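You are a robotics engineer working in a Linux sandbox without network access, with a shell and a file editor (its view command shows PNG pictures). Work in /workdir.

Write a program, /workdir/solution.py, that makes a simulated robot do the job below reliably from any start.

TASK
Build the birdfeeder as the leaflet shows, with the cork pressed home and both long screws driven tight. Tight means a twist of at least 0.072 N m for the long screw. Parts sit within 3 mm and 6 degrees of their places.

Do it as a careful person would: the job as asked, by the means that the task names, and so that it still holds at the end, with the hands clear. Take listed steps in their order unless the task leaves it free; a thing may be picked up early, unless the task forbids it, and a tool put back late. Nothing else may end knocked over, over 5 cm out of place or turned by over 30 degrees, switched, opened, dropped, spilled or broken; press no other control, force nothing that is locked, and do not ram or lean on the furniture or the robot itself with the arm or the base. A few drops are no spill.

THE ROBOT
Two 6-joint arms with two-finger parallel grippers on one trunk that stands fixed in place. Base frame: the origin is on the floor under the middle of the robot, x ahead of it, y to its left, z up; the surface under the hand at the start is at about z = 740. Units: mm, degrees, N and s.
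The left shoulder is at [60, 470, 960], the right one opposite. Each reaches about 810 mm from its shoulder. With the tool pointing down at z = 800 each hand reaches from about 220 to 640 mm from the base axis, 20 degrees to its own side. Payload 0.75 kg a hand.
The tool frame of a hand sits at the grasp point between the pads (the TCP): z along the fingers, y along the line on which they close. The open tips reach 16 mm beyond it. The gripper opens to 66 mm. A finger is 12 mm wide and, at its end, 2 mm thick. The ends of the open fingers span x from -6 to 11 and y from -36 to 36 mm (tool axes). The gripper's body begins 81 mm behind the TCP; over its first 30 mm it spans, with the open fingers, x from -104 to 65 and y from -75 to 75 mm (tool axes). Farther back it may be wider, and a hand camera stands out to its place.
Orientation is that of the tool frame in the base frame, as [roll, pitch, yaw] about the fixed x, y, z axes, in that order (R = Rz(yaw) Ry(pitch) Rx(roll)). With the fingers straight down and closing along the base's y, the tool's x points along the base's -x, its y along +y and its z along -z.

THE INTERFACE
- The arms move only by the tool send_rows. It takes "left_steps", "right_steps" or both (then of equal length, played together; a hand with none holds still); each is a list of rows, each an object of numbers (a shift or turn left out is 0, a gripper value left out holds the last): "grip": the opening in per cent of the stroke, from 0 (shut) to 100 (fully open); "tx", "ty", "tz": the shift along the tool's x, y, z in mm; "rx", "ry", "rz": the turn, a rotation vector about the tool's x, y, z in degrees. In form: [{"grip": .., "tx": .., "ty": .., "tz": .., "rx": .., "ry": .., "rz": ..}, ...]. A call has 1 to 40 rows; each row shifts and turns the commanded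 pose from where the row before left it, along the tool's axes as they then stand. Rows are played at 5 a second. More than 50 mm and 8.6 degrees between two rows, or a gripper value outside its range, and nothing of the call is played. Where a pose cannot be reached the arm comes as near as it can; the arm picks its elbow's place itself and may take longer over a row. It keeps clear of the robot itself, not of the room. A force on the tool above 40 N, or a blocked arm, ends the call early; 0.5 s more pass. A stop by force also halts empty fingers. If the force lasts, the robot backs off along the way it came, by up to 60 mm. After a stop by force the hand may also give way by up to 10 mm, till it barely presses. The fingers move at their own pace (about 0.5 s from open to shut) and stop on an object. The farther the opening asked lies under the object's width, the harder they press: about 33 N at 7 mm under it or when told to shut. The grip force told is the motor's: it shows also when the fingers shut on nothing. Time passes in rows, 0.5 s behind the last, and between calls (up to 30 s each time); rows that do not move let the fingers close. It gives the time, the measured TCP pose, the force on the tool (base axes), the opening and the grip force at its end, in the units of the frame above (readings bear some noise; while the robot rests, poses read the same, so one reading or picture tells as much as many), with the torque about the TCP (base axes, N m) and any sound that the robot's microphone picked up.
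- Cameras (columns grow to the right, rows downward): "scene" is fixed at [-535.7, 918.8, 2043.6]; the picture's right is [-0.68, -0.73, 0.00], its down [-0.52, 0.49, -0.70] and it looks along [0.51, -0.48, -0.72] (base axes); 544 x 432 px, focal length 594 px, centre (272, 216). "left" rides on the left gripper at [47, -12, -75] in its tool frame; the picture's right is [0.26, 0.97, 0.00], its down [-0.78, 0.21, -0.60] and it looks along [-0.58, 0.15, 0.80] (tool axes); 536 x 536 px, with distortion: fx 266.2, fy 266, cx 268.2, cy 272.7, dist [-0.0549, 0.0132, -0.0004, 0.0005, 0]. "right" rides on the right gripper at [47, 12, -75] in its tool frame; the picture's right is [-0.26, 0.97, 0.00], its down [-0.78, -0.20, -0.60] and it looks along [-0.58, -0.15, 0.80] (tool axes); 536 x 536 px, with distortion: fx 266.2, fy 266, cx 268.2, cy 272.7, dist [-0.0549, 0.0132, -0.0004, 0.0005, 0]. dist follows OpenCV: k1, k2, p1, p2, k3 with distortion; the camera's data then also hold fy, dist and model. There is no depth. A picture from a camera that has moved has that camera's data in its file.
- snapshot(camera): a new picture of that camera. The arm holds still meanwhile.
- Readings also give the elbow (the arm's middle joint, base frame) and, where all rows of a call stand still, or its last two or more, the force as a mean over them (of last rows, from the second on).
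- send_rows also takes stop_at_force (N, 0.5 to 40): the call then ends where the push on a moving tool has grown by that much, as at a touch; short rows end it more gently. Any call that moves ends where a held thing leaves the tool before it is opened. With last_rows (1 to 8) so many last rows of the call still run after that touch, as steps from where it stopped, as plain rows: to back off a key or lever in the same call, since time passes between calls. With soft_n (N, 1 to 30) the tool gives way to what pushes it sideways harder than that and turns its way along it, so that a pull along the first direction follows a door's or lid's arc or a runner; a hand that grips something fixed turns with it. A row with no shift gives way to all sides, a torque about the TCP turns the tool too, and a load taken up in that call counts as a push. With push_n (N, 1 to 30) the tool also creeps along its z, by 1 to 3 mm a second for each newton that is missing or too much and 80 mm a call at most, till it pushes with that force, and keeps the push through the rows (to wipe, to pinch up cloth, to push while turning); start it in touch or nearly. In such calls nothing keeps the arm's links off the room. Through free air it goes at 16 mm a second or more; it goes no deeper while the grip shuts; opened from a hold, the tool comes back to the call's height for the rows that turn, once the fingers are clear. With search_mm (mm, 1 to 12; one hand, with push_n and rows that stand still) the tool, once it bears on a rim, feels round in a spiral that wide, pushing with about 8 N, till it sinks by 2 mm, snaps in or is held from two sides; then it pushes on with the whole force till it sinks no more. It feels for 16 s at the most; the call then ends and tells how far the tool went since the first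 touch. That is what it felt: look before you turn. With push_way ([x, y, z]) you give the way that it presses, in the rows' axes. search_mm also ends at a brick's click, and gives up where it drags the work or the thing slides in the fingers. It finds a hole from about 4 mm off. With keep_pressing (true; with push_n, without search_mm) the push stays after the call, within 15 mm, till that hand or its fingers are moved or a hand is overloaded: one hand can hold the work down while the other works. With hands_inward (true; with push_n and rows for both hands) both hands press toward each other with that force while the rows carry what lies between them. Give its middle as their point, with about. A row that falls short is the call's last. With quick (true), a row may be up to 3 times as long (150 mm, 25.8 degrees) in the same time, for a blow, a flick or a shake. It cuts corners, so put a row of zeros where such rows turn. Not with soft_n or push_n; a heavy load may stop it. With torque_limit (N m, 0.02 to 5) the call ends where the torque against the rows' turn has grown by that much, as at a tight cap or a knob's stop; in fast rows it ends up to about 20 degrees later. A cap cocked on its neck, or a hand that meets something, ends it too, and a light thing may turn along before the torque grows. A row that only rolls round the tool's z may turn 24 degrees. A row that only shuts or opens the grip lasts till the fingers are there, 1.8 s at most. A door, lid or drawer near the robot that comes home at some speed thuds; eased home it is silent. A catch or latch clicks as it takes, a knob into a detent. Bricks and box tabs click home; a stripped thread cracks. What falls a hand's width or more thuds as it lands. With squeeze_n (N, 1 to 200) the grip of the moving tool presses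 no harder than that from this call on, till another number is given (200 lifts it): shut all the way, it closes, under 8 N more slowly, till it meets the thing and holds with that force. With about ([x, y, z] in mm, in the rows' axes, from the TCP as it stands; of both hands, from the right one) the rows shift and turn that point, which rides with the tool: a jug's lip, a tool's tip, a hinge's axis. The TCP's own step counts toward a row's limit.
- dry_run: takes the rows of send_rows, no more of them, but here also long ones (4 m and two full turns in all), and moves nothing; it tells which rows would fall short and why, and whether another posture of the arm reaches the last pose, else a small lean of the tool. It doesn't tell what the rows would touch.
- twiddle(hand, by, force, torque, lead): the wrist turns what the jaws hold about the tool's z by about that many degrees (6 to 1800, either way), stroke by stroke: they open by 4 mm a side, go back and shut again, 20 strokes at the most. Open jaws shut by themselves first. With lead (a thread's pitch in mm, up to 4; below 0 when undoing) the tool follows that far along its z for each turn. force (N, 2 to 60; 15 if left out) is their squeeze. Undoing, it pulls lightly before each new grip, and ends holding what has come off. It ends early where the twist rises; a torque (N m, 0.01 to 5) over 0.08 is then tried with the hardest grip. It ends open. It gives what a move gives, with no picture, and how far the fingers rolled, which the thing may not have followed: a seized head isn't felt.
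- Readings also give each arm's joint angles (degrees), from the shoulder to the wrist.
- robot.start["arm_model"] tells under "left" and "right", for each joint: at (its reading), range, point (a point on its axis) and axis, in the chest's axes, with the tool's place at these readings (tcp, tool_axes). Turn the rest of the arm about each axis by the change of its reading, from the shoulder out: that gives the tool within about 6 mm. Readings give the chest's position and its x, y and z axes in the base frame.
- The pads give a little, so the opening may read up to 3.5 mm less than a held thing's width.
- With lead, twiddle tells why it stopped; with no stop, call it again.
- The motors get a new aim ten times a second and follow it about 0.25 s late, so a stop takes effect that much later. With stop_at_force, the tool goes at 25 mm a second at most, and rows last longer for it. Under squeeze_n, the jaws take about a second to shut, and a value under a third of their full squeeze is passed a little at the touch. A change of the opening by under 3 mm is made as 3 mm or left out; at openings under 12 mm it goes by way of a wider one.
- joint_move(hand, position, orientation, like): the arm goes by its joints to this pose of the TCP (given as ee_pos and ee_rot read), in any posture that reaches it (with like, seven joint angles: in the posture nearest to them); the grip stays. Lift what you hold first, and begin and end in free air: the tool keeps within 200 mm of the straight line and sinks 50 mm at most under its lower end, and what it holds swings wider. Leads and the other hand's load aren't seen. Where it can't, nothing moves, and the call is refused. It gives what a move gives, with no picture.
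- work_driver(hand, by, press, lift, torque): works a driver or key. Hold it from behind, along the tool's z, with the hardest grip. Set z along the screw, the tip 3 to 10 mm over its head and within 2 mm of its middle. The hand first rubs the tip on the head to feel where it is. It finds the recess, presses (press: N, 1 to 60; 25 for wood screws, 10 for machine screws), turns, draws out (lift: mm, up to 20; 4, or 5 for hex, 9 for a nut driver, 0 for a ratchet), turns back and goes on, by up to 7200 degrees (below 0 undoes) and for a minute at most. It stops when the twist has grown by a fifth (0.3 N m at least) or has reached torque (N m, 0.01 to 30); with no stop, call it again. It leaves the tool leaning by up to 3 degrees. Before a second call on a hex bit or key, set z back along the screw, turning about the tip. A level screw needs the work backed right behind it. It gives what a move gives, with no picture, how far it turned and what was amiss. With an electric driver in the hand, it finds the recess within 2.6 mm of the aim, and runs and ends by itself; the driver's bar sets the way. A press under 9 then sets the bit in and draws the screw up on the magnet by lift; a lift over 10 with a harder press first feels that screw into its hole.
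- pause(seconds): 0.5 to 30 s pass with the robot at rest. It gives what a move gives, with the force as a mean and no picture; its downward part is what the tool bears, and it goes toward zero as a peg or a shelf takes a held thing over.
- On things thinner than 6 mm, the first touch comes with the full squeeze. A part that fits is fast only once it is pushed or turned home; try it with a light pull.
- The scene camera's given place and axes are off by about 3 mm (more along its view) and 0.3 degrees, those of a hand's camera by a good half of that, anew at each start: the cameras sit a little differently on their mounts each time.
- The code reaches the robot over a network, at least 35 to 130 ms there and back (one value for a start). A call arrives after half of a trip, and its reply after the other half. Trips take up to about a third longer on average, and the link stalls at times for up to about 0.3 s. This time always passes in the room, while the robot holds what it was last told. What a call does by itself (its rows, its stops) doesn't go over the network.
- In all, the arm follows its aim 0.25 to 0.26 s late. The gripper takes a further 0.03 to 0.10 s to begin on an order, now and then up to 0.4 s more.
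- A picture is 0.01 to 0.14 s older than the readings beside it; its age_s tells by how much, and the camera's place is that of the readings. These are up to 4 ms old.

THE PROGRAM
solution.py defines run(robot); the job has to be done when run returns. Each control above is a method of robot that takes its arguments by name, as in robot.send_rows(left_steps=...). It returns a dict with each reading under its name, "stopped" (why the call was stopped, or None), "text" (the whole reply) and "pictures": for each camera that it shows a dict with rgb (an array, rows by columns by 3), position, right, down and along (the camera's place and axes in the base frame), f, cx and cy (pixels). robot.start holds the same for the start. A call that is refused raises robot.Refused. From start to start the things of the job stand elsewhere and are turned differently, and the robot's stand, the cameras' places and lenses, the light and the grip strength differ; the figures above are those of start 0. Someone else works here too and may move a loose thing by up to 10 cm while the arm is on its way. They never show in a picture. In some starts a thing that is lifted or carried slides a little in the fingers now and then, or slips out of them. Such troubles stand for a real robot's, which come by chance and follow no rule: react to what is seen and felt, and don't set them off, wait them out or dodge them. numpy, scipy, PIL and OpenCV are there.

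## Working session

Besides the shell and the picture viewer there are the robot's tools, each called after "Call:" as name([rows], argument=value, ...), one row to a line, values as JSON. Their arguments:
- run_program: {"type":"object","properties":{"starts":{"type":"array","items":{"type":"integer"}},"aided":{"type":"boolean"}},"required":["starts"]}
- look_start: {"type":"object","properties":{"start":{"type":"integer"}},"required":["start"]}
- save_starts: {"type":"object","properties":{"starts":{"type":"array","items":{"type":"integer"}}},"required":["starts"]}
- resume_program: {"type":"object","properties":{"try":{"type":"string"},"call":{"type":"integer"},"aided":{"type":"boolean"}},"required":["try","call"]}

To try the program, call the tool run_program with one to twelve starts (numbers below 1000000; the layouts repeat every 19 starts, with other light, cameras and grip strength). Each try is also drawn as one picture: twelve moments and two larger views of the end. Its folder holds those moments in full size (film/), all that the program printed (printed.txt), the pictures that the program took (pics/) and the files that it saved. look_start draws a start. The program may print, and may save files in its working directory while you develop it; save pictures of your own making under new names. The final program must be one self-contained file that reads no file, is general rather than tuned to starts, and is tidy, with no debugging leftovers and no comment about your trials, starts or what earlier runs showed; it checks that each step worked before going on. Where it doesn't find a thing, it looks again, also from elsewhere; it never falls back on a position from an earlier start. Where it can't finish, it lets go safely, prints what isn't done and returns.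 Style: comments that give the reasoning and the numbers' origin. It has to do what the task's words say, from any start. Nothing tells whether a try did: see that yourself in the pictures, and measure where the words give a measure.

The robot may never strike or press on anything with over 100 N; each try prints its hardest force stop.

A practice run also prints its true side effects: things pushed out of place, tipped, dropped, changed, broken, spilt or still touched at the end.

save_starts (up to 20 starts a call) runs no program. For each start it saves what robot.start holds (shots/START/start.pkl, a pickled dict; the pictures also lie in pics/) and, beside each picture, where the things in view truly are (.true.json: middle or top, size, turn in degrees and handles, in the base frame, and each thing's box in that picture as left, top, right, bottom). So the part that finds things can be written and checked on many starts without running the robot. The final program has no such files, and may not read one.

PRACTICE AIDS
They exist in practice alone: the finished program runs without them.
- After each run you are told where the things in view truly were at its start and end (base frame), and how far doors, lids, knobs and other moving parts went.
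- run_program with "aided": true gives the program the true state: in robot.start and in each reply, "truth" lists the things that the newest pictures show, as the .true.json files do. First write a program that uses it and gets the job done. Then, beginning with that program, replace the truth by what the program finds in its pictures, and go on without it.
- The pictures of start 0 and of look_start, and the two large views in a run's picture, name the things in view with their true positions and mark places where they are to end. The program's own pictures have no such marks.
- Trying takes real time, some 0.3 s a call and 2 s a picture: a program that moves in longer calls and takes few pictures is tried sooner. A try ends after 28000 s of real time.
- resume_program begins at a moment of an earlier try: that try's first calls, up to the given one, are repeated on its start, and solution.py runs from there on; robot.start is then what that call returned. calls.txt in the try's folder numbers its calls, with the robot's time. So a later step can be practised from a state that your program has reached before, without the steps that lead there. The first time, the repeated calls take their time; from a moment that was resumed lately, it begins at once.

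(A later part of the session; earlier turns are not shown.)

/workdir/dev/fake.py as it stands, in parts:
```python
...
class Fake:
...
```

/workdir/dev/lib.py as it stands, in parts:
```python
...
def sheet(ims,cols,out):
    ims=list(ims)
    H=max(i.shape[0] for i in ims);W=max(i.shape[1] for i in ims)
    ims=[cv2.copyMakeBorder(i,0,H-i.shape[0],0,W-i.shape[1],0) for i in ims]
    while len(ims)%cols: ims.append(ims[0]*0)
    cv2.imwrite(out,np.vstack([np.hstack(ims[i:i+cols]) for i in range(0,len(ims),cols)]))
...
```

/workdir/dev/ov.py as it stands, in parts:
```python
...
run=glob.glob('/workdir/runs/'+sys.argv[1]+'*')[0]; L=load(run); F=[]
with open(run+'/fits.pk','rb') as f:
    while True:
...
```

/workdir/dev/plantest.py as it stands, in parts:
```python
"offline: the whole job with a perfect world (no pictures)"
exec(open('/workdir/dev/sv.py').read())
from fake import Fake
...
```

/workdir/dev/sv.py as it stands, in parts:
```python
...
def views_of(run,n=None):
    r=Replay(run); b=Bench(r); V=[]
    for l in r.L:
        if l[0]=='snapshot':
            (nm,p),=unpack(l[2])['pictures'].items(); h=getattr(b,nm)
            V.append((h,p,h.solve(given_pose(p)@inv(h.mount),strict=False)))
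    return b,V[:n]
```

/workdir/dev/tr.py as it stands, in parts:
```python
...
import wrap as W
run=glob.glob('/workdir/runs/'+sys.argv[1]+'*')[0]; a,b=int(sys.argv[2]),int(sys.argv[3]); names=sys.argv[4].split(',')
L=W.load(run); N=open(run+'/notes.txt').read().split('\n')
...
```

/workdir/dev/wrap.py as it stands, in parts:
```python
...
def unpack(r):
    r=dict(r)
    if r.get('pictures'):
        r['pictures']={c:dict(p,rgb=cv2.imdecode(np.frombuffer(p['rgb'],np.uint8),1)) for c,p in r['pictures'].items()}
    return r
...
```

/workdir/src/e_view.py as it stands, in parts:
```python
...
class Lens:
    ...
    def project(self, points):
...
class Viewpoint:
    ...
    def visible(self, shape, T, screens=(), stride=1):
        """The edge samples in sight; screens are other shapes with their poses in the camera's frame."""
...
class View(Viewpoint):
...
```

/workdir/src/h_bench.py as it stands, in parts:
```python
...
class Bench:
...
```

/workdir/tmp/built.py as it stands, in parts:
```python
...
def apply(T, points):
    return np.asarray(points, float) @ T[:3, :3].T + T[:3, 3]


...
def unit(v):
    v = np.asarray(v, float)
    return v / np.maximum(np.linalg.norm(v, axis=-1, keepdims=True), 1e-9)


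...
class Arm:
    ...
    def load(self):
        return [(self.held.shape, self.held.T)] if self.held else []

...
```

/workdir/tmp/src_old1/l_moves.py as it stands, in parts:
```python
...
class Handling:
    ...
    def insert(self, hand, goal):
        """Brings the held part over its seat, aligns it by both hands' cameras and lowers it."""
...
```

```bash
cd /workdir; sed -n '/^445/,/^449/p' runs/027_start39/notes.txt | cut -c1-200; python dev/ov.py 027_start39 444,445,447,448 700
```

```text
445 1037   see rl base  734 [ 0.04 -0.01 -0.01 0.  0.  0. ]
445 1037   see rl roof  598 [-0.68 0.52 -0.14 0.01 -0.01 0.04]
445 1037   see rl hanger  289 [ 0.02 -0.  0.05 0.02 0.01 0.02]
445 1037   see rl screw MOVED 253 > 328 [ -1.34 -14.79  1.95 -7.35  0.77 -0.16]
445 1037   off [ 0.7 -13.3 142.8 -7.3  0.7  0.1] sd [0.21 0.48 0.32 0.36 0.14 2.27]
446 1045   go 123.40 [ 1.06 -0.57 0.82 -0.18 0.03 0.02]
448 1045   see rl base  720 [-0. 0. -0. 0. 0. 0.]
448 1045   see rl roof  734 [-0.08 0.01 0.05 -0.02 -0.01 -0. ]
448 1045   see rl hanger  405 [-0.05 0.11 0.08 -0.  0.02 0. ]
448 1045   see rl screw  246 [ 0.03 0.02 0.06 -0.08 -0.01 0. ]
448 1045   off [ 0.2  1.5 123.4 -0.1  0.1  0. ] sd [0.16 0.36 0.27 0.27 0.11 2.26]
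449 1048   go 123.40 [0.94 0.56 0.25 0.03 0.07 0.05]
```

View /workdir/tmp/a.png

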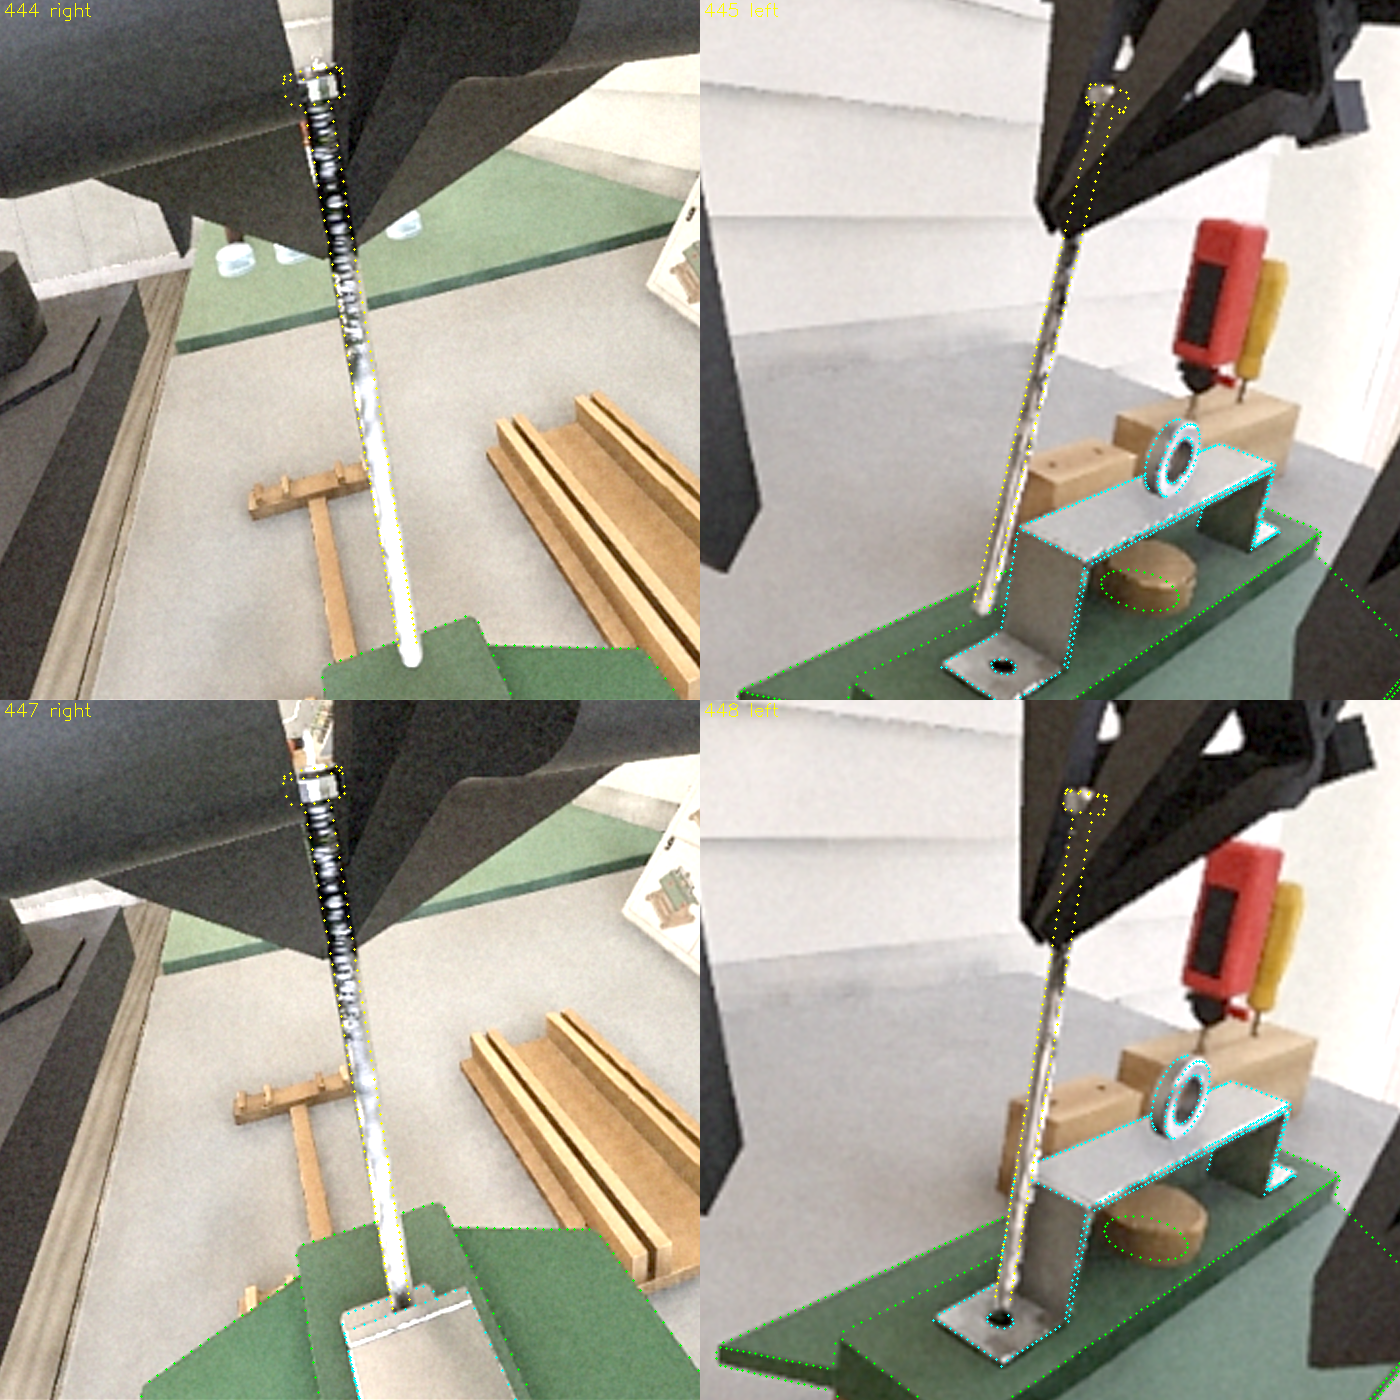

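```bash
cd /workdir; cat > dev/tip.py <<'E'
"python dev/tip.py RUN n1,n2 [r]: the screw's tip and head, zoomed, with and without the fit"
exec(open('/workdir/dev/sv.py').read())
run=glob.glob('/workdir/runs/'+sys.argv[1]+'*')[0]; L=load(run); F=[]
with open(run+'/fits.pk','rb') as f:
    while True:
        try: F.append(pickle.load(f))
        except EOFError: break
first=int(open(run+'/notes.txt').readline().split()[0]) if L[0][2]['t']>0 else 0
K={k.name:k for k in globals().values() if isinstance(k,Kind)}
size=350; r=float(sys.argv[3]) if len(sys.argv)>3 else 22; zz=float(sys.argv[4]) if len(sys.argv)>4 else 0
from fake import Fake
b=Bench(Fake(globals(),0)); ims=[]
for n in map(int,sys.argv[2].split(',')):
    (nm,p),=unpack(L[n-first][2])['pictures'].items(); h=getattr(b,nm); h.lens=Lens(p)
    v=View(h,p,h.q,66); v.blocked[:]=0
    fits=[(K[k].shape,T if T is not None else E) for m,k,E,T in F if m==n]
    c=v.lens.project(apply(fits[-1][1],[(0,0,zz)]))[0]; sc=size/(2*r)
    M=np.array([[-sc,0,size/2+sc*c[0]],[0,-sc,size/2+sc*c[1]]])
    raw=cv2.warpAffine(np.asarray(p['rgb'])[:,:,::-1],M,(size,size),flags=cv2.INTER_CUBIC); im=raw.copy()
    for i,(sh,T) in enumerate(fits):
        rows=v.visible(sh,T,[f for j,f in enumerate(fits) if j!=i])
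        for u,w in v.lens.project(apply(T,rows[:,:3]))@M[:,:2].T+M[:,2]:
            cv2.circle(im,(int(round(u)),int(round(w))),2,[(0,0,255),(255,255,0),(0,255,0),(255,0,255)][(len(fits)-1-i)%4],-1)
    u,w=v.lens.project(apply(fits[-1][1],[(0,0,zz)]))[0]@M[:,:2].T+M[:,2]; cv2.drawMarker(im,(int(u),int(w)),(0,0,255),cv2.MARKER_CROSS,14,1)
    cv2.putText(im,f'{n} {nm} {np.linalg.norm(apply(fits[-1][1],(0,0,zz)))/266*2*r:.0f}mm',(3,16),0,.6,(0,255,255)); ims+=[raw,im]
sheet(ims,4,'/workdir/tmp/a.png')
E
python dev/tip.py 027_start39 444,445,447,448,459,460
```

```text
(no output)
```

View /workdir/tmp/a.png

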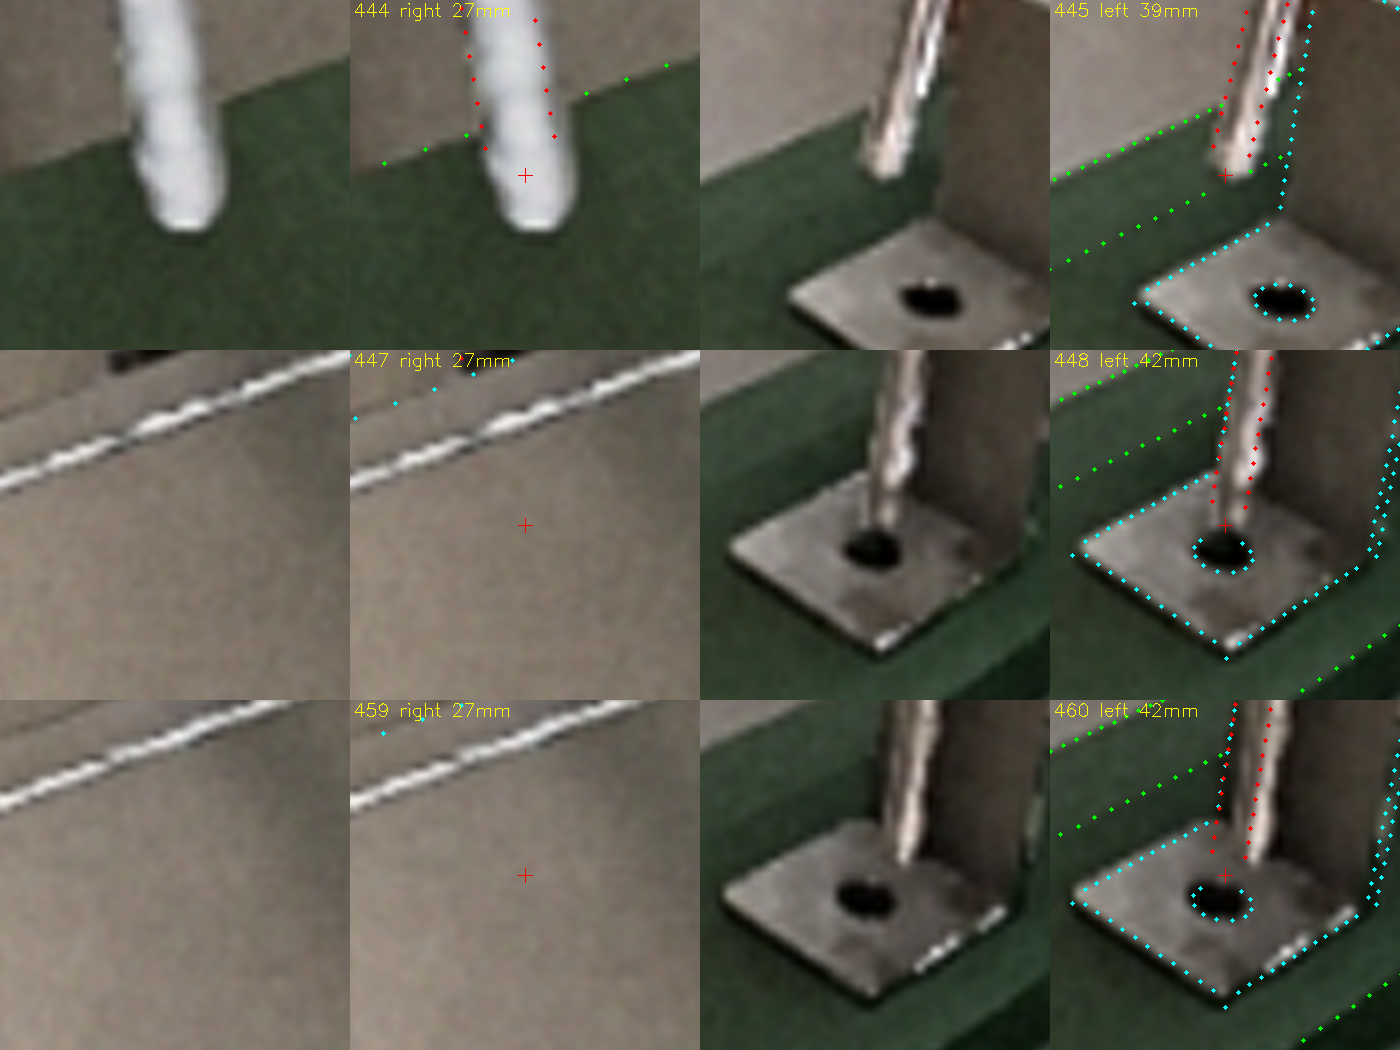

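```bash
cd /workdir; python - <<'E'
import sys; sys.path.insert(0,'dev')
import wrap as W
L=W.load('runs/027_start44')
seen=set()
for n,(name,k,r) in enumerate(L):
    for t in r.get('truth',[]):
        if t['name'] not in seen and ('screw' in t['name'] or 'hanger' in t['name']):
            seen.add(t['name']); print(n,name,t)
for t in L[-1][2].get('truth',[]): print(t)
E
grep -h "^ *[0-9]* *[0-9]* grip" runs/027_start4[49]/notes.txt | awk '{print $4,$5}' | sort | tr '\n' ';'; cat src/b_shape.py
```

```text
0 start {'name': 'feeder hanger', 'centre': [708.0, -209.0, 771.0], 'size': [176.0, 24.0, 62.0], 'yaw': 23.0, 'tilt': 0, 'foot_top_z': [740.0, 802.0]}
0 start {'name': 'long screw', 'centre': [530.0, -210.0, 812.0], 'size': [9.0, 9.0, 132.0], 'yaw': -90.0, 'tilt': 0, 'foot_top_z': [746.0, 878.0]}
0 start {'name': 'electric cross screwdriver', 'centre': [529.0, -383.0, 899.0], 'size': [42.0, 42.0, 134.0], 'yaw': -90.0, 'tilt': 0, 'foot_top_z': [832.0, 966.0]}
0 start {'name': 'cross screwdriver', 'centre': [530.0, -466.0, 841.0], 'size': [32.0, 28.0, 190.0], 'yaw': -90.0, 'tilt': 1, 'foot_top_z': [746.0, 936.0]}
26 snapshot {'name': 'electric cross screwdriver shaft', 'centre': [530.0, -383.0, 795.0], 'moves': 'turns', 'axis': [-0.01, 0.0, 1.0], 'pivot': [530.0, -383.0, 746.0], 'now': 0.0, 'shut_open': [0.0, 360.0]}
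{'name': 'feeder base', 'centre': [340.0, -165.0, 754.0], 'size': [220.0, 215.0, 28.0], 'yaw': -92.0, 'tilt': 0, 'foot_top_z': [740.0, 768.0]}
{'name': 'seed wedge', 'centre': [339.0, -165.0, 772.0], 'size': [118.0, 40.0, 32.0], 'yaw': -92.0, 'tilt': 0, 'foot_top_z': [756.0, 788.0]}
{'name': 'feeder gable', 'centre': [342.0, -90.0, 806.0], 'size': [18.0, 100.0, 100.0], 'yaw': -92.0, 'tilt': 0, 'foot_top_z': [756.0, 856.0]}
{'name': 'clear pane', 'centre': [376.0, -166.0, 812.0], 'size': [143.0, 3.0, 68.0], 'yaw': -91.0, 'tilt': 0, 'foot_top_z': [778.0, 846.0]}
{'name': 'feeder perch', 'centre': [434.0, -167.0, 756.0], 'size': [204.0, 12.0, 12.0], 'yaw': 88.0, 'tilt': 34, 'foot_top_z': [748.0, 764.0]}
{'name': 'feeder gable', 'centre': [338.0, -240.0, 806.0], 'size': [18.0, 100.0, 100.0], 'yaw': 88.0, 'tilt': 0, 'foot_top_z': [756.0, 856.0]}
{'name': 'clear pane', 'centre': [304.0, -164.0, 812.0], 'size': [143.0, 3.0, 68.0], 'yaw': -92.0, 'tilt': 0, 'foot_top_z': [778.0, 846.0]}
{'name': 'feeder perch', 'centre': [245.0, -161.0, 756.0], 'size': [204.0, 12.0, 12.0], 'yaw': -92.0, 'tilt': 11, 'foot_top_z': [749.0, 763.0]}
{'name': 'green feeder roof', 'centre': [339.0, -164.0, 853.0], 'size': [220.0, 148.0, 42.0], 'yaw': -92.0, 'tilt': 0, 'foot_top_z': [832.0, 874.0]}
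{'name': 'feeder hanger', 'centre': [339.0, -164.0, 905.0], 'size': [176.0, 24.0, 62.0], 'yaw': 88.0, 'tilt': 0, 'foot_top_z': [874.0, 936.0]}
{'name': 'filler cork', 'centre': [339.0, -164.0, 874.0], 'size': [34.0, 34.0, 24.0], 'yaw': 177.0, 'tilt': 0, 'foot_top_z': [862.0, 886.0]}
{'name': 'long screw', 'centre': [342.0, -90.0, 815.0], 'size': [9.0, 9.0, 132.0], 'yaw': -132.0, 'tilt': 0, 'foot_top_z': [749.0, 881.0]}
{'name': 'long screw', 'centre': [337.0, -240.0, 815.0], 'size': [9.0, 9.0, 132.0], 'yaw': -110.0, 'tilt': 0, 'foot_top_z': [749.0, 881.0]}
{'name': 'electric cross screwdriver', 'centre': [532.0, -385.0, 899.0], 'size': [42.0, 42.0, 134.0], 'yaw': -90.0, 'tilt': 2, 'foot_top_z': [831.0, 967.0]}
{'name': 'cross screwdriver', 'centre': [530.0, -466.0, 841.0], 'size': [32.0, 28.0, 190.0], 'yaw': -90.0, 'tilt': 1, 'foot_top_z': [746.0, 936.0]}
{'name': 'way bar (green end pushed in: it drives in; red: o', 'centre': [526.0, -384.0, 849.0], 'moves': 'slides', 'axis': [-1.0, 0.01, 0.02], 'now': 5.0, 'shut_open': [-5.0, 5.0]}
base 7.50;base 7.60;cork 32.10;cork 32.70;cork 32.70;driver 41.40;driver 41.70;gable 17.40;gable 17.40;gable 17.50;gable 17.50;hanger 25.10;hanger 5.40;pane 1.80;pane 1.80;pane 1.90;pane 1.90;perch 10.50;perch 10.50;perch 10.60;perch 10.60;perch 10.60;roof 43.20;roof 43.30;screw 2.40;screw 2.70;screw 2.70;screw 2.70;wedge 38.80;wedge 39.00;# ----------------------------------------------------------------------------
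# Shapes: convex prisms, whose creases a picture shows as edges.
# ----------------------------------------------------------------------------
class Prism:
    """A convex outline drawn out along an axis; the outline's coordinates are the two next axes."""

    def __init__(self, outline, axis, low, high, sharp=True):
        outline = np.asarray(outline, float)
        n = len(outline)
        self.sharp = sharp
        self.corners = np.roll(np.vstack([np.c_[np.full(n, end), outline] for end in (low, high)]), axis, 1)
        side = np.roll(outline, -1, 0) - outline
        out = unit(np.c_[side[:, 1], -side[:, 0]])
        out *= np.sign(out[0] @ (outline[0] - outline.mean(0)))
        up = math.copysign(1, high - low)
        self.normals = np.roll(np.vstack([np.c_[np.zeros(n), out], [-up, 0, 0], [up, 0, 0]]), axis, 1)
        self.offsets = (self.normals @ self.corners.T).max(1)
        # Each crease: its two corners and its two faces.
        self.creases = [c for i in range(n) for c in (
            (i, (i + 1) % n, i, n), (n + i, n + (i + 1) % n, i, n + 1), (i, n + i, i, (i - 1) % n))]


class Hull:
    """The convex hull of some points; it hides and obstructs, but is never looked for."""
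    sharp = False

    def __init__(self, points):
        self.corners = np.array(points, float)
        hull = ConvexHull(self.corners)
        planes = np.unique(hull.equations.round(4), axis=0)
        self.normals, self.offsets = planes[:, :3], -planes[:, 3]
        self.creases = {tuple(sorted(pair)) for face in hull.simplices for pair in itertools.combinations(face, 2)}


def box(x0, x1, y0, y1, z0, z1, sharp=True):
    return Prism([(x0, y0), (x1, y0), (x1, y1), (x0, y1)], 2, z0, z1, sharp)


def drum(radius, axis, low, high, centre=(0, 0)):
    """A cylinder; its edges are given as rings and rods."""
    a = np.arange(12) * math.pi / 6
    return Prism(0.98 * radius * np.c_[np.cos(a), np.sin(a)] + centre, axis, low, high, sharp=False)


class Shape:
    """rings: (centre, normal of the face, radius, is a hole).
    rods: (end, end, radius, radius) and, for a rounded edge, the way that it faces.
    lines: (end, end, normal, normal) for edges that no prism has."""

    def __init__(self, prisms, rings=(), rods=(), lines=(), step=3.0, skip=None):
        self.prisms, self.rings, self.rods, self.step = prisms, rings, rods, step
        self.corners = np.vstack([p.corners for p in prisms])
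        self.middle = (self.corners.min(0) + self.corners.max(0)) / 2
        self.half = np.ptp(self.corners, axis=0) / 2
        self.radius = np.linalg.norm(self.corners - self.middle, axis=1).max()
        wire = np.vstack([np.linspace(a, b, 2 + int(np.linalg.norm(b - a) / max(step, 5)))
                          for p in prisms for a, b in (p.corners[list(c[:2])] for c in p.creases)])
        self.wire = wire[np.unique(np.rint(wire / 2), axis=0, return_index=True)[1]]
        most = max(len(p.offsets) for p in prisms)
        self.normals = np.array([np.resize(p.normals, (most, 3)) for p in prisms])
        self.offsets = np.array([np.resize(p.offsets, most) for p in prisms])
        self.lines = [(p.corners[a], p.corners[b], p.normals[f], p.normals[g])
                      for p in prisms if p.sharp for a, b, f, g in p.creases]
        own = len(self.lines)
        self.lines += [tuple(np.array(line, float)) for line in lines]
        rows = []
        for k, (a, b, n1, n2) in enumerate(self.lines):
            length = np.linalg.norm(b - a)
            count = max(1, round((length - 2) / step))
            for t in (1 + (np.arange(count) + 0.5) / count * (length - 2)) / length:
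                rows.append(np.r_[a + t * (b - a), (b - a) / length, n1, n2, k, t])
        for k, (centre, normal, radius, hole) in enumerate(rings, len(self.lines)):
            u = unit(np.cross(normal, EX if abs(normal[0]) < 0.9 else EY))
            v = np.cross(normal, u)
            for t in np.linspace(0, 2 * math.pi, max(12, int(2 * math.pi * radius / step)), endpoint=False):
                out = u * math.cos(t) + v * math.sin(t)
                rows.append(np.r_[centre + radius * out, np.cross(normal, out), normal, normal if hole else out, k, t])
        rows = np.array(rows).reshape(-1, 14)
        point, n1, n2 = rows[:, :3], rows[:, 6:9], rows[:, 9:12]
        # Where prisms abut there is no crease: the space just outside a face is then filled.
        buried = np.zeros(len(rows), bool)
        for a, b in ((n1, n2), (n2, n1)):
            buried |= self.distance(point + 0.3 * a - 0.3 * unit(b - a * (a * b).sum(1, keepdims=True))) < 0
        buried &= rows[:, 12] < own
        if skip:
            buried |= skip(*point.T)
        self.samples = rows[~buried]

    def distance(self, points):
        """How far the points lie outside the shape at least; below zero inside."""
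        beyond = self.normals.reshape(-1, 3) @ points.T - self.offsets.reshape(-1, 1)
        return beyond.reshape(self.offsets.shape + (-1,)).max(1).min(0)

    def near(self, points, reach):
        return points[(np.abs(points - self.middle) < self.half + reach).all(1)]

    def hides(self, eye, points, margin=-0.15):
        """Which points the shape, grown by the margin, hides from the eye; all in the shape's frame."""
        sight = points - eye
        closest = np.clip(sight @ (self.middle - eye) / (sight * sight).sum(1), 0, 1)
        hidden = np.linalg.norm(eye + closest[:, None] * sight - self.middle, axis=1) < self.radius + 1
        if hidden.any():
            room = (self.offsets + margin - self.normals @ eye).astype(np.float32)[..., None]
            rate = self.normals.astype(np.float32) @ sight[hidden].T.astype(np.float32)
            with np.errstate(divide='ignore', invalid='ignore'):
                t = room / rate
            enter = np.where(rate < 0, t, 0).max(1)
            leave = np.where(rate >= 0, t, 1).min(1)
            hidden[hidden] = (np.maximum(enter, 0) < np.minimum(leave, 1)).any(0)
        return hidden

    def edges(self, eye):
        """Edge samples facing the eye, as rows of point, tangent, two normals, line number, parameter."""
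        rows = self.samples
        sight = unit(eye - rows[:, :3])
        facing = np.maximum((sight * rows[:, 6:9]).sum(1), (sight * rows[:, 9:12]).sum(1))
        found = [rows[facing > 0.05]]
        for k, (a, b, ra, rb, *faces) in enumerate(self.rods):
            a, b = np.array(a, float), np.array(b, float)
            count = max(2, round(np.linalg.norm(b - a) / self.step))
            t = ((np.arange(count) + 0.5) / count)[:, None]
            axis, radius = unit(b - a), ra + t * (rb - ra)
            toward = eye - a - ((eye - a) @ axis) * axis
            # The outline is where the surface's normal stands square to the line of sight.
            cos = (ra + (rb - ra) * ((eye - a) @ axis) / np.linalg.norm(b - a)) / (np.linalg.norm(toward) + 1e-6)
            if abs(cos) < 0.9:
                for side in (-1, 1):
                    out = cos * unit(toward) + side * math.sqrt(1 - cos ** 2) * np.cross(axis, unit(toward))
                    if faces and out @ unit(faces[0]) < math.sqrt(0.5):
                        continue
                    fixed = np.r_[unit(b - a + (rb - ra) * out), out, out, -1 - 2 * k - (side > 0)]
                    found.append(np.c_[a + t * (b - a) + radius * out, np.tile(fixed, (count, 1)), t])
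        return np.vstack(found)


def gap(a, Ta, b, Tb, enough=25.0):
    """The room between two shapes, up to enough. Two convex bodies meet with an edge in the other."""
    between = inv(Ta) @ Tb
    if np.linalg.norm(apply(between, b.middle) - a.middle) > a.radius + b.radius + enough:
        return enough
    for shape, other, T in ((a, b, between), (b, a, inv(between))):
        points = shape.near(apply(T, other.wire), max(enough, 0))
        if len(points):
            enough = min(enough, shape.distance(points).min())
    return enough
```

```bash
cd /workdir; cat dev/wrap.py dev/sol.py dev/sv.py; cat src/g_space.py
```

```text
"dev only: logs every call; pictures as png"
import pickle, time, cv2, numpy as np
def _pack(r):
    r=dict(r)
    if r.get('pictures'):
        r['pictures']={c:dict(p,rgb=cv2.imencode('.png',np.asarray(p['rgb']),[cv2.IMWRITE_PNG_COMPRESSION,1])[1].tobytes()) for c,p in r['pictures'].items()}
    return r
def unpack(r):
    r=dict(r)
    if r.get('pictures'):
        r['pictures']={c:dict(p,rgb=cv2.imdecode(np.frombuffer(p['rgb'],np.uint8),1)) for c,p in r['pictures'].items()}
    return r
class Log:
    def __init__(s,robot):
        s.robot=robot; s.Refused=robot.Refused; s.start=robot.start; s.f=open('log.pk','wb'); s.n=0; s.last=robot.start; s.real=0; s.t0=time.time()
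        pickle.dump(('start',{},_pack(robot.start)),s.f)
    def __getattr__(s,n):
        def f(**k):
            t=time.time(); s.n+=1
            try: r=getattr(s.robot,n)(**k)
            except s.Refused as e:
                pickle.dump((n,k,{'refused':str(e)}),s.f); s.f.flush(); raise
            s.real+=time.time()-t
            pickle.dump((n,k,_pack(r)),s.f); s.f.flush()
            if 'left_ee_pos' in r: s.last=r
            return r
        return f
def load(run):
    L=[]
    with open(run+'/log.pk','rb') as f:
        while True:
            try: L.append(pickle.load(f))
            except EOFError: return L
class Replay:
    class Refused(Exception): pass
    class End(BaseException): pass
    def __init__(s,run,until=None): s.L=load(run); s.start=unpack(s.L[0][2]); s.n=0; s.until=until or len(s.L)-1; s.last=s.start
    def __getattr__(s,n):
        def f(**k):
            if s.n>=s.until or s.L[s.n+1][0]!=n: raise s.End(f'{s.n} wanted {n}')
            s.n+=1; r=s.L[s.n][2]
            if 'refused' in r: raise s.Refused(r['refused'])
            if 'left_ee_pos' in r: s.last=r
            return unpack(r)
        return f
exec(open('/workdir/dev/lib.py').read())
exec(open('/workdir/dev/lib.py').read())
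sys.path.insert(0,'/workdir/dev')
from wrap import *
LAY=pickle.load(open('/workdir/tmp/lay.pkl','rb'))
NAMES={'feeder base':BASE,'seed wedge':WEDGE,'feeder gable':GABLE,'clear pane':PANE,'feeder perch':PERCH,'green feeder roof':ROOF,'feeder hanger':HANGER,'filler cork':CORK,'long screw':SCREW,'electric cross screwdriver':DRIVER,'cross screwdriver':HAND_DRIVER}
def truths(tr):
    out=[]
    for t in tr:
        k=NAMES.get(t['name'])
        if k is None: continue
        z={PERCH:t['centre'][2],DRIVER:746,HAND_DRIVER:740}.get(k,t['foot_top_z'][0])
        out.append((k,flat(*t['centre'][:2],z,t['yaw'])))
    P=np.mean([T[:3,3] for k,T in out if k is PANE],0); sx,sy=round((P[0]-490)/50)*50,round((P[1]-265)/50)*50
    out+=[(PANE_RACK,flat(490+sx,265+sy,740,-90)),(PERCH_RACK,flat(320+sx,290+sy,740,-90)),(SCREW_BLOCK,flat(530+sx,-185+sy,740,-90)),(DRIVER_BLOCK,flat(530+sx,-374.3+sy,740,-90))]
    return out
def layout(run): return int(run.rstrip('/').split('start')[-1])%19
def views_of(run,n=None):
    r=Replay(run); b=Bench(r); V=[]
    for l in r.L:
        if l[0]=='snapshot':
            (nm,p),=unpack(l[2])['pictures'].items(); h=getattr(b,nm)
            V.append((h,p,h.solve(given_pose(p)@inv(h.mount),strict=False)))
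    return b,V[:n]


# ----------------------------------------------------------------------------
# Room to move.
# ----------------------------------------------------------------------------
LINK = 42.0      # an arm's half thickness
BERTH = 22.0     # kept on journeys: the tool trails its aim and cuts corners by some 10 mm


class Space:
    """What one hand has to keep clear of: the table, the stand, solids as (shape, pose), and the other
    arm in some postures. A load is a (shape, pose in the hand)."""

    def __init__(self, hand, solids, other=None, postures=(), furniture=True):
        self.hand, self.solids, self.furniture = hand, list(solids), furniture
        self.bones = np.vstack([other.bones(q) for q in postures]) if postures else np.zeros((0, 3))
        for q in postures:
            self.solids += [(shape, other.pose(q) @ T) for shape, T in [(other.gripper(OPENING), np.eye(4))] + other.load()]
        self.middles = np.array([apply(T, shape.middle) for shape, T in self.solids]).reshape(-1, 3)
        self.radii = np.array([shape.radius for shape, _ in self.solids])

    def gaps(self, q, width, load=(), enough=BERTH):
        """The room to each obstacle, up to enough."""
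        hand = self.hand
        T, gripper, bones = hand.pose(q), hand.gripper(width), hand.bones(q)
        if self.furniture:
            # The robot keeps its commanded pose off the stand by itself, and then stops short.
            yield gap(STAND, np.eye(4), gripper, hand.aim_for(q), enough + 3) - 3
        for shape, at in [(gripper, T)] + [(shape, T @ held) for shape, held in load]:
            if self.furniture:
                yield apply(at, shape.corners)[:, 2].min() - TABLE
                yield gap(STAND, np.eye(4), shape, at, enough + 2) - 2
            for k in np.flatnonzero(np.linalg.norm(self.middles - apply(at, shape.middle), axis=1)
                                    < self.radii + shape.radius + enough):
                yield gap(shape, at, *self.solids[k], enough)
            if len(self.bones):
                yield shape.distance(apply(inv(at), self.bones)).min() - LINK
        apart = np.linalg.norm(self.middles[:, None] - bones, axis=2).min(1, initial=np.inf)
        for k in np.flatnonzero(apart < self.radii + LINK + enough):
            shape, at = self.solids[k]
            yield shape.distance(apply(inv(at), bones)).min() - LINK
        yield np.linalg.norm(self.bones[:, None] - bones, axis=2).min(initial=np.inf) - 2 * LINK

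    def room(self, q, width, load=(), enough=BERTH):
        return min(enough, *self.gaps(q, width, load, enough))

    def crowding(self, q, width, load=(), least=0.5):
        """A cost for every obstacle within 12 mm; infinite where one is closer than `least`."""
        cost = 0.0
        for room in self.gaps(q, width, load, 12.0):
            if room < least:
                return math.inf
            cost += (max(12 - room, 0) / 8) ** 3
        return cost

    def raised(self, q, by):
        """The joints with the tool shifted, and drawn toward the shoulder where it is then out of reach."""
        T = shifted(self.hand.links(q)[0], by)
        wrist = T[:3, 3] - WRIST * T[:3, 2] - self.hand.shoulder
        beyond = np.linalg.norm(wrist[:2]) - math.sqrt(max((REACH - 10) ** 2 - wrist[2] ** 2, 0))
        q_up = self.hand.solve(shifted(T, -max(beyond, 0) * unit(wrist * (1, 1, 0))), strict=False)
        return np.clip(q + wrap(q_up - q), LOWEST + 5, HIGHEST - 5)

    def route(self, start, goal, width, load=(), tries=60):
        """Joint waypoints by way of a point over either end, with the corners cut: as low as gives the full
        berth, which grows from what there is at the ends. Then by points drawn at random; None if all fail."""
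        ends = [self.room(q, width, load) - 1.5 for q in (start, goal)]
        random = np.random.default_rng(0)
        rises = [(a * EZ, b * EZ) for a, b in ((0, 0), (40, 40), (90, 40), (40, 90), (100, 100), (170, 40), (40, 170),
                                               (170, 170), (250, 100), (100, 250), (260, 260))]
        rises += [random.uniform((-1, -1, 0.3), (1, 1, 1.6), (2, 3)) * random.uniform(30, 200, (2, 1)) for _ in range(tries)]
        for first, second in rises:
            corners = np.array([start, self.raised(start, first), self.raised(goal, second), goal])
            path = np.vstack([np.linspace(a, b, 1 + int(np.abs(b - a).max() / 2), endpoint=False)
                              for a, b in zip(corners, corners[1:])] + [goal])
            for _ in range(8):
                path[1:-1] = (path[:-2] + path[1:-1] + path[2:]) / 3
            poses = [self.hand.links(q)[0] for q in path]
            length = np.r_[0, np.cumsum([size_of(inv(a) @ b) for a, b in zip(poses, poses[1:])])]
            need = np.minimum(BERTH - 0.1, np.minimum(ends[0] + np.maximum(length - 20, 0) / 6,
                                                      ends[1] + np.maximum(length[-1] - length - 20, 0) / 6))
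            if all(room >= need[k] for k in random.permutation(len(path)) for room in self.gaps(path[k], width, load)):
                return path[1:]
        return None
```

```bash
cd /workdir; cat > dev/prof.py <<'E'
"mean slope profile across the screw's shaft, in mm, from logged fits"
exec(open('/workdir/dev/sv.py').read())
from fake import Fake
b=Bench(Fake(globals(),0))
rows=[]
for run in sorted(glob.glob('/workdir/runs/027_start*')):
    if not os.path.exists(run+'/fits.pk'): continue
    L=load(run); F=[]
    with open(run+'/fits.pk','rb') as f:
        while True:
            try: F.append(pickle.load(f))
            except EOFError: break
    c=0
    for m,k,E,T in F:
        if k!='screw' or m<100: continue
        (nm,p),=unpack(L[m][2])['pictures'].items()
        w=next(l[2][nm+'_grip_width'] for l in L[m::-1] if nm+'_grip_width' in l[2])
        if w>10: continue
        c+=1
        if c>3: break
        lens=Lens(p); im=np.asarray(p['rgb'],np.float32); eye=inv(T)[:3,3]; side=unit(np.cross(EZ,eye))
        zs=np.arange(-8,140,.25); us=np.arange(-8,8,.25)
        P=(zs[:,None,None]*EZ+us[None,:,None]*side).reshape(-1,3)
        at=lens.project(apply(T,P)).reshape(len(zs),len(us),2).astype(np.float32)
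        strip=cv2.remap(im,at,None,cv2.INTER_CUBIC)[::-1,:,::-1].clip(0,255).astype(np.uint8).copy()
        for u in (-2.5,2.5): strip[::12,int((u+8)*4)]=(0,0,255)
        for z in (0,128,132): strip[len(zs)-1-int((z+8)*4),::3]=(0,0,255)
        rows.append(strip)
    del L
im=np.hstack(rows[:24]); cv2.imwrite('/workdir/tmp/a.png',im); print(im.shape)
E
sed -i '1a import os' dev/prof.py; python dev/prof.py
```

```text
(592, 1536, 3)
```

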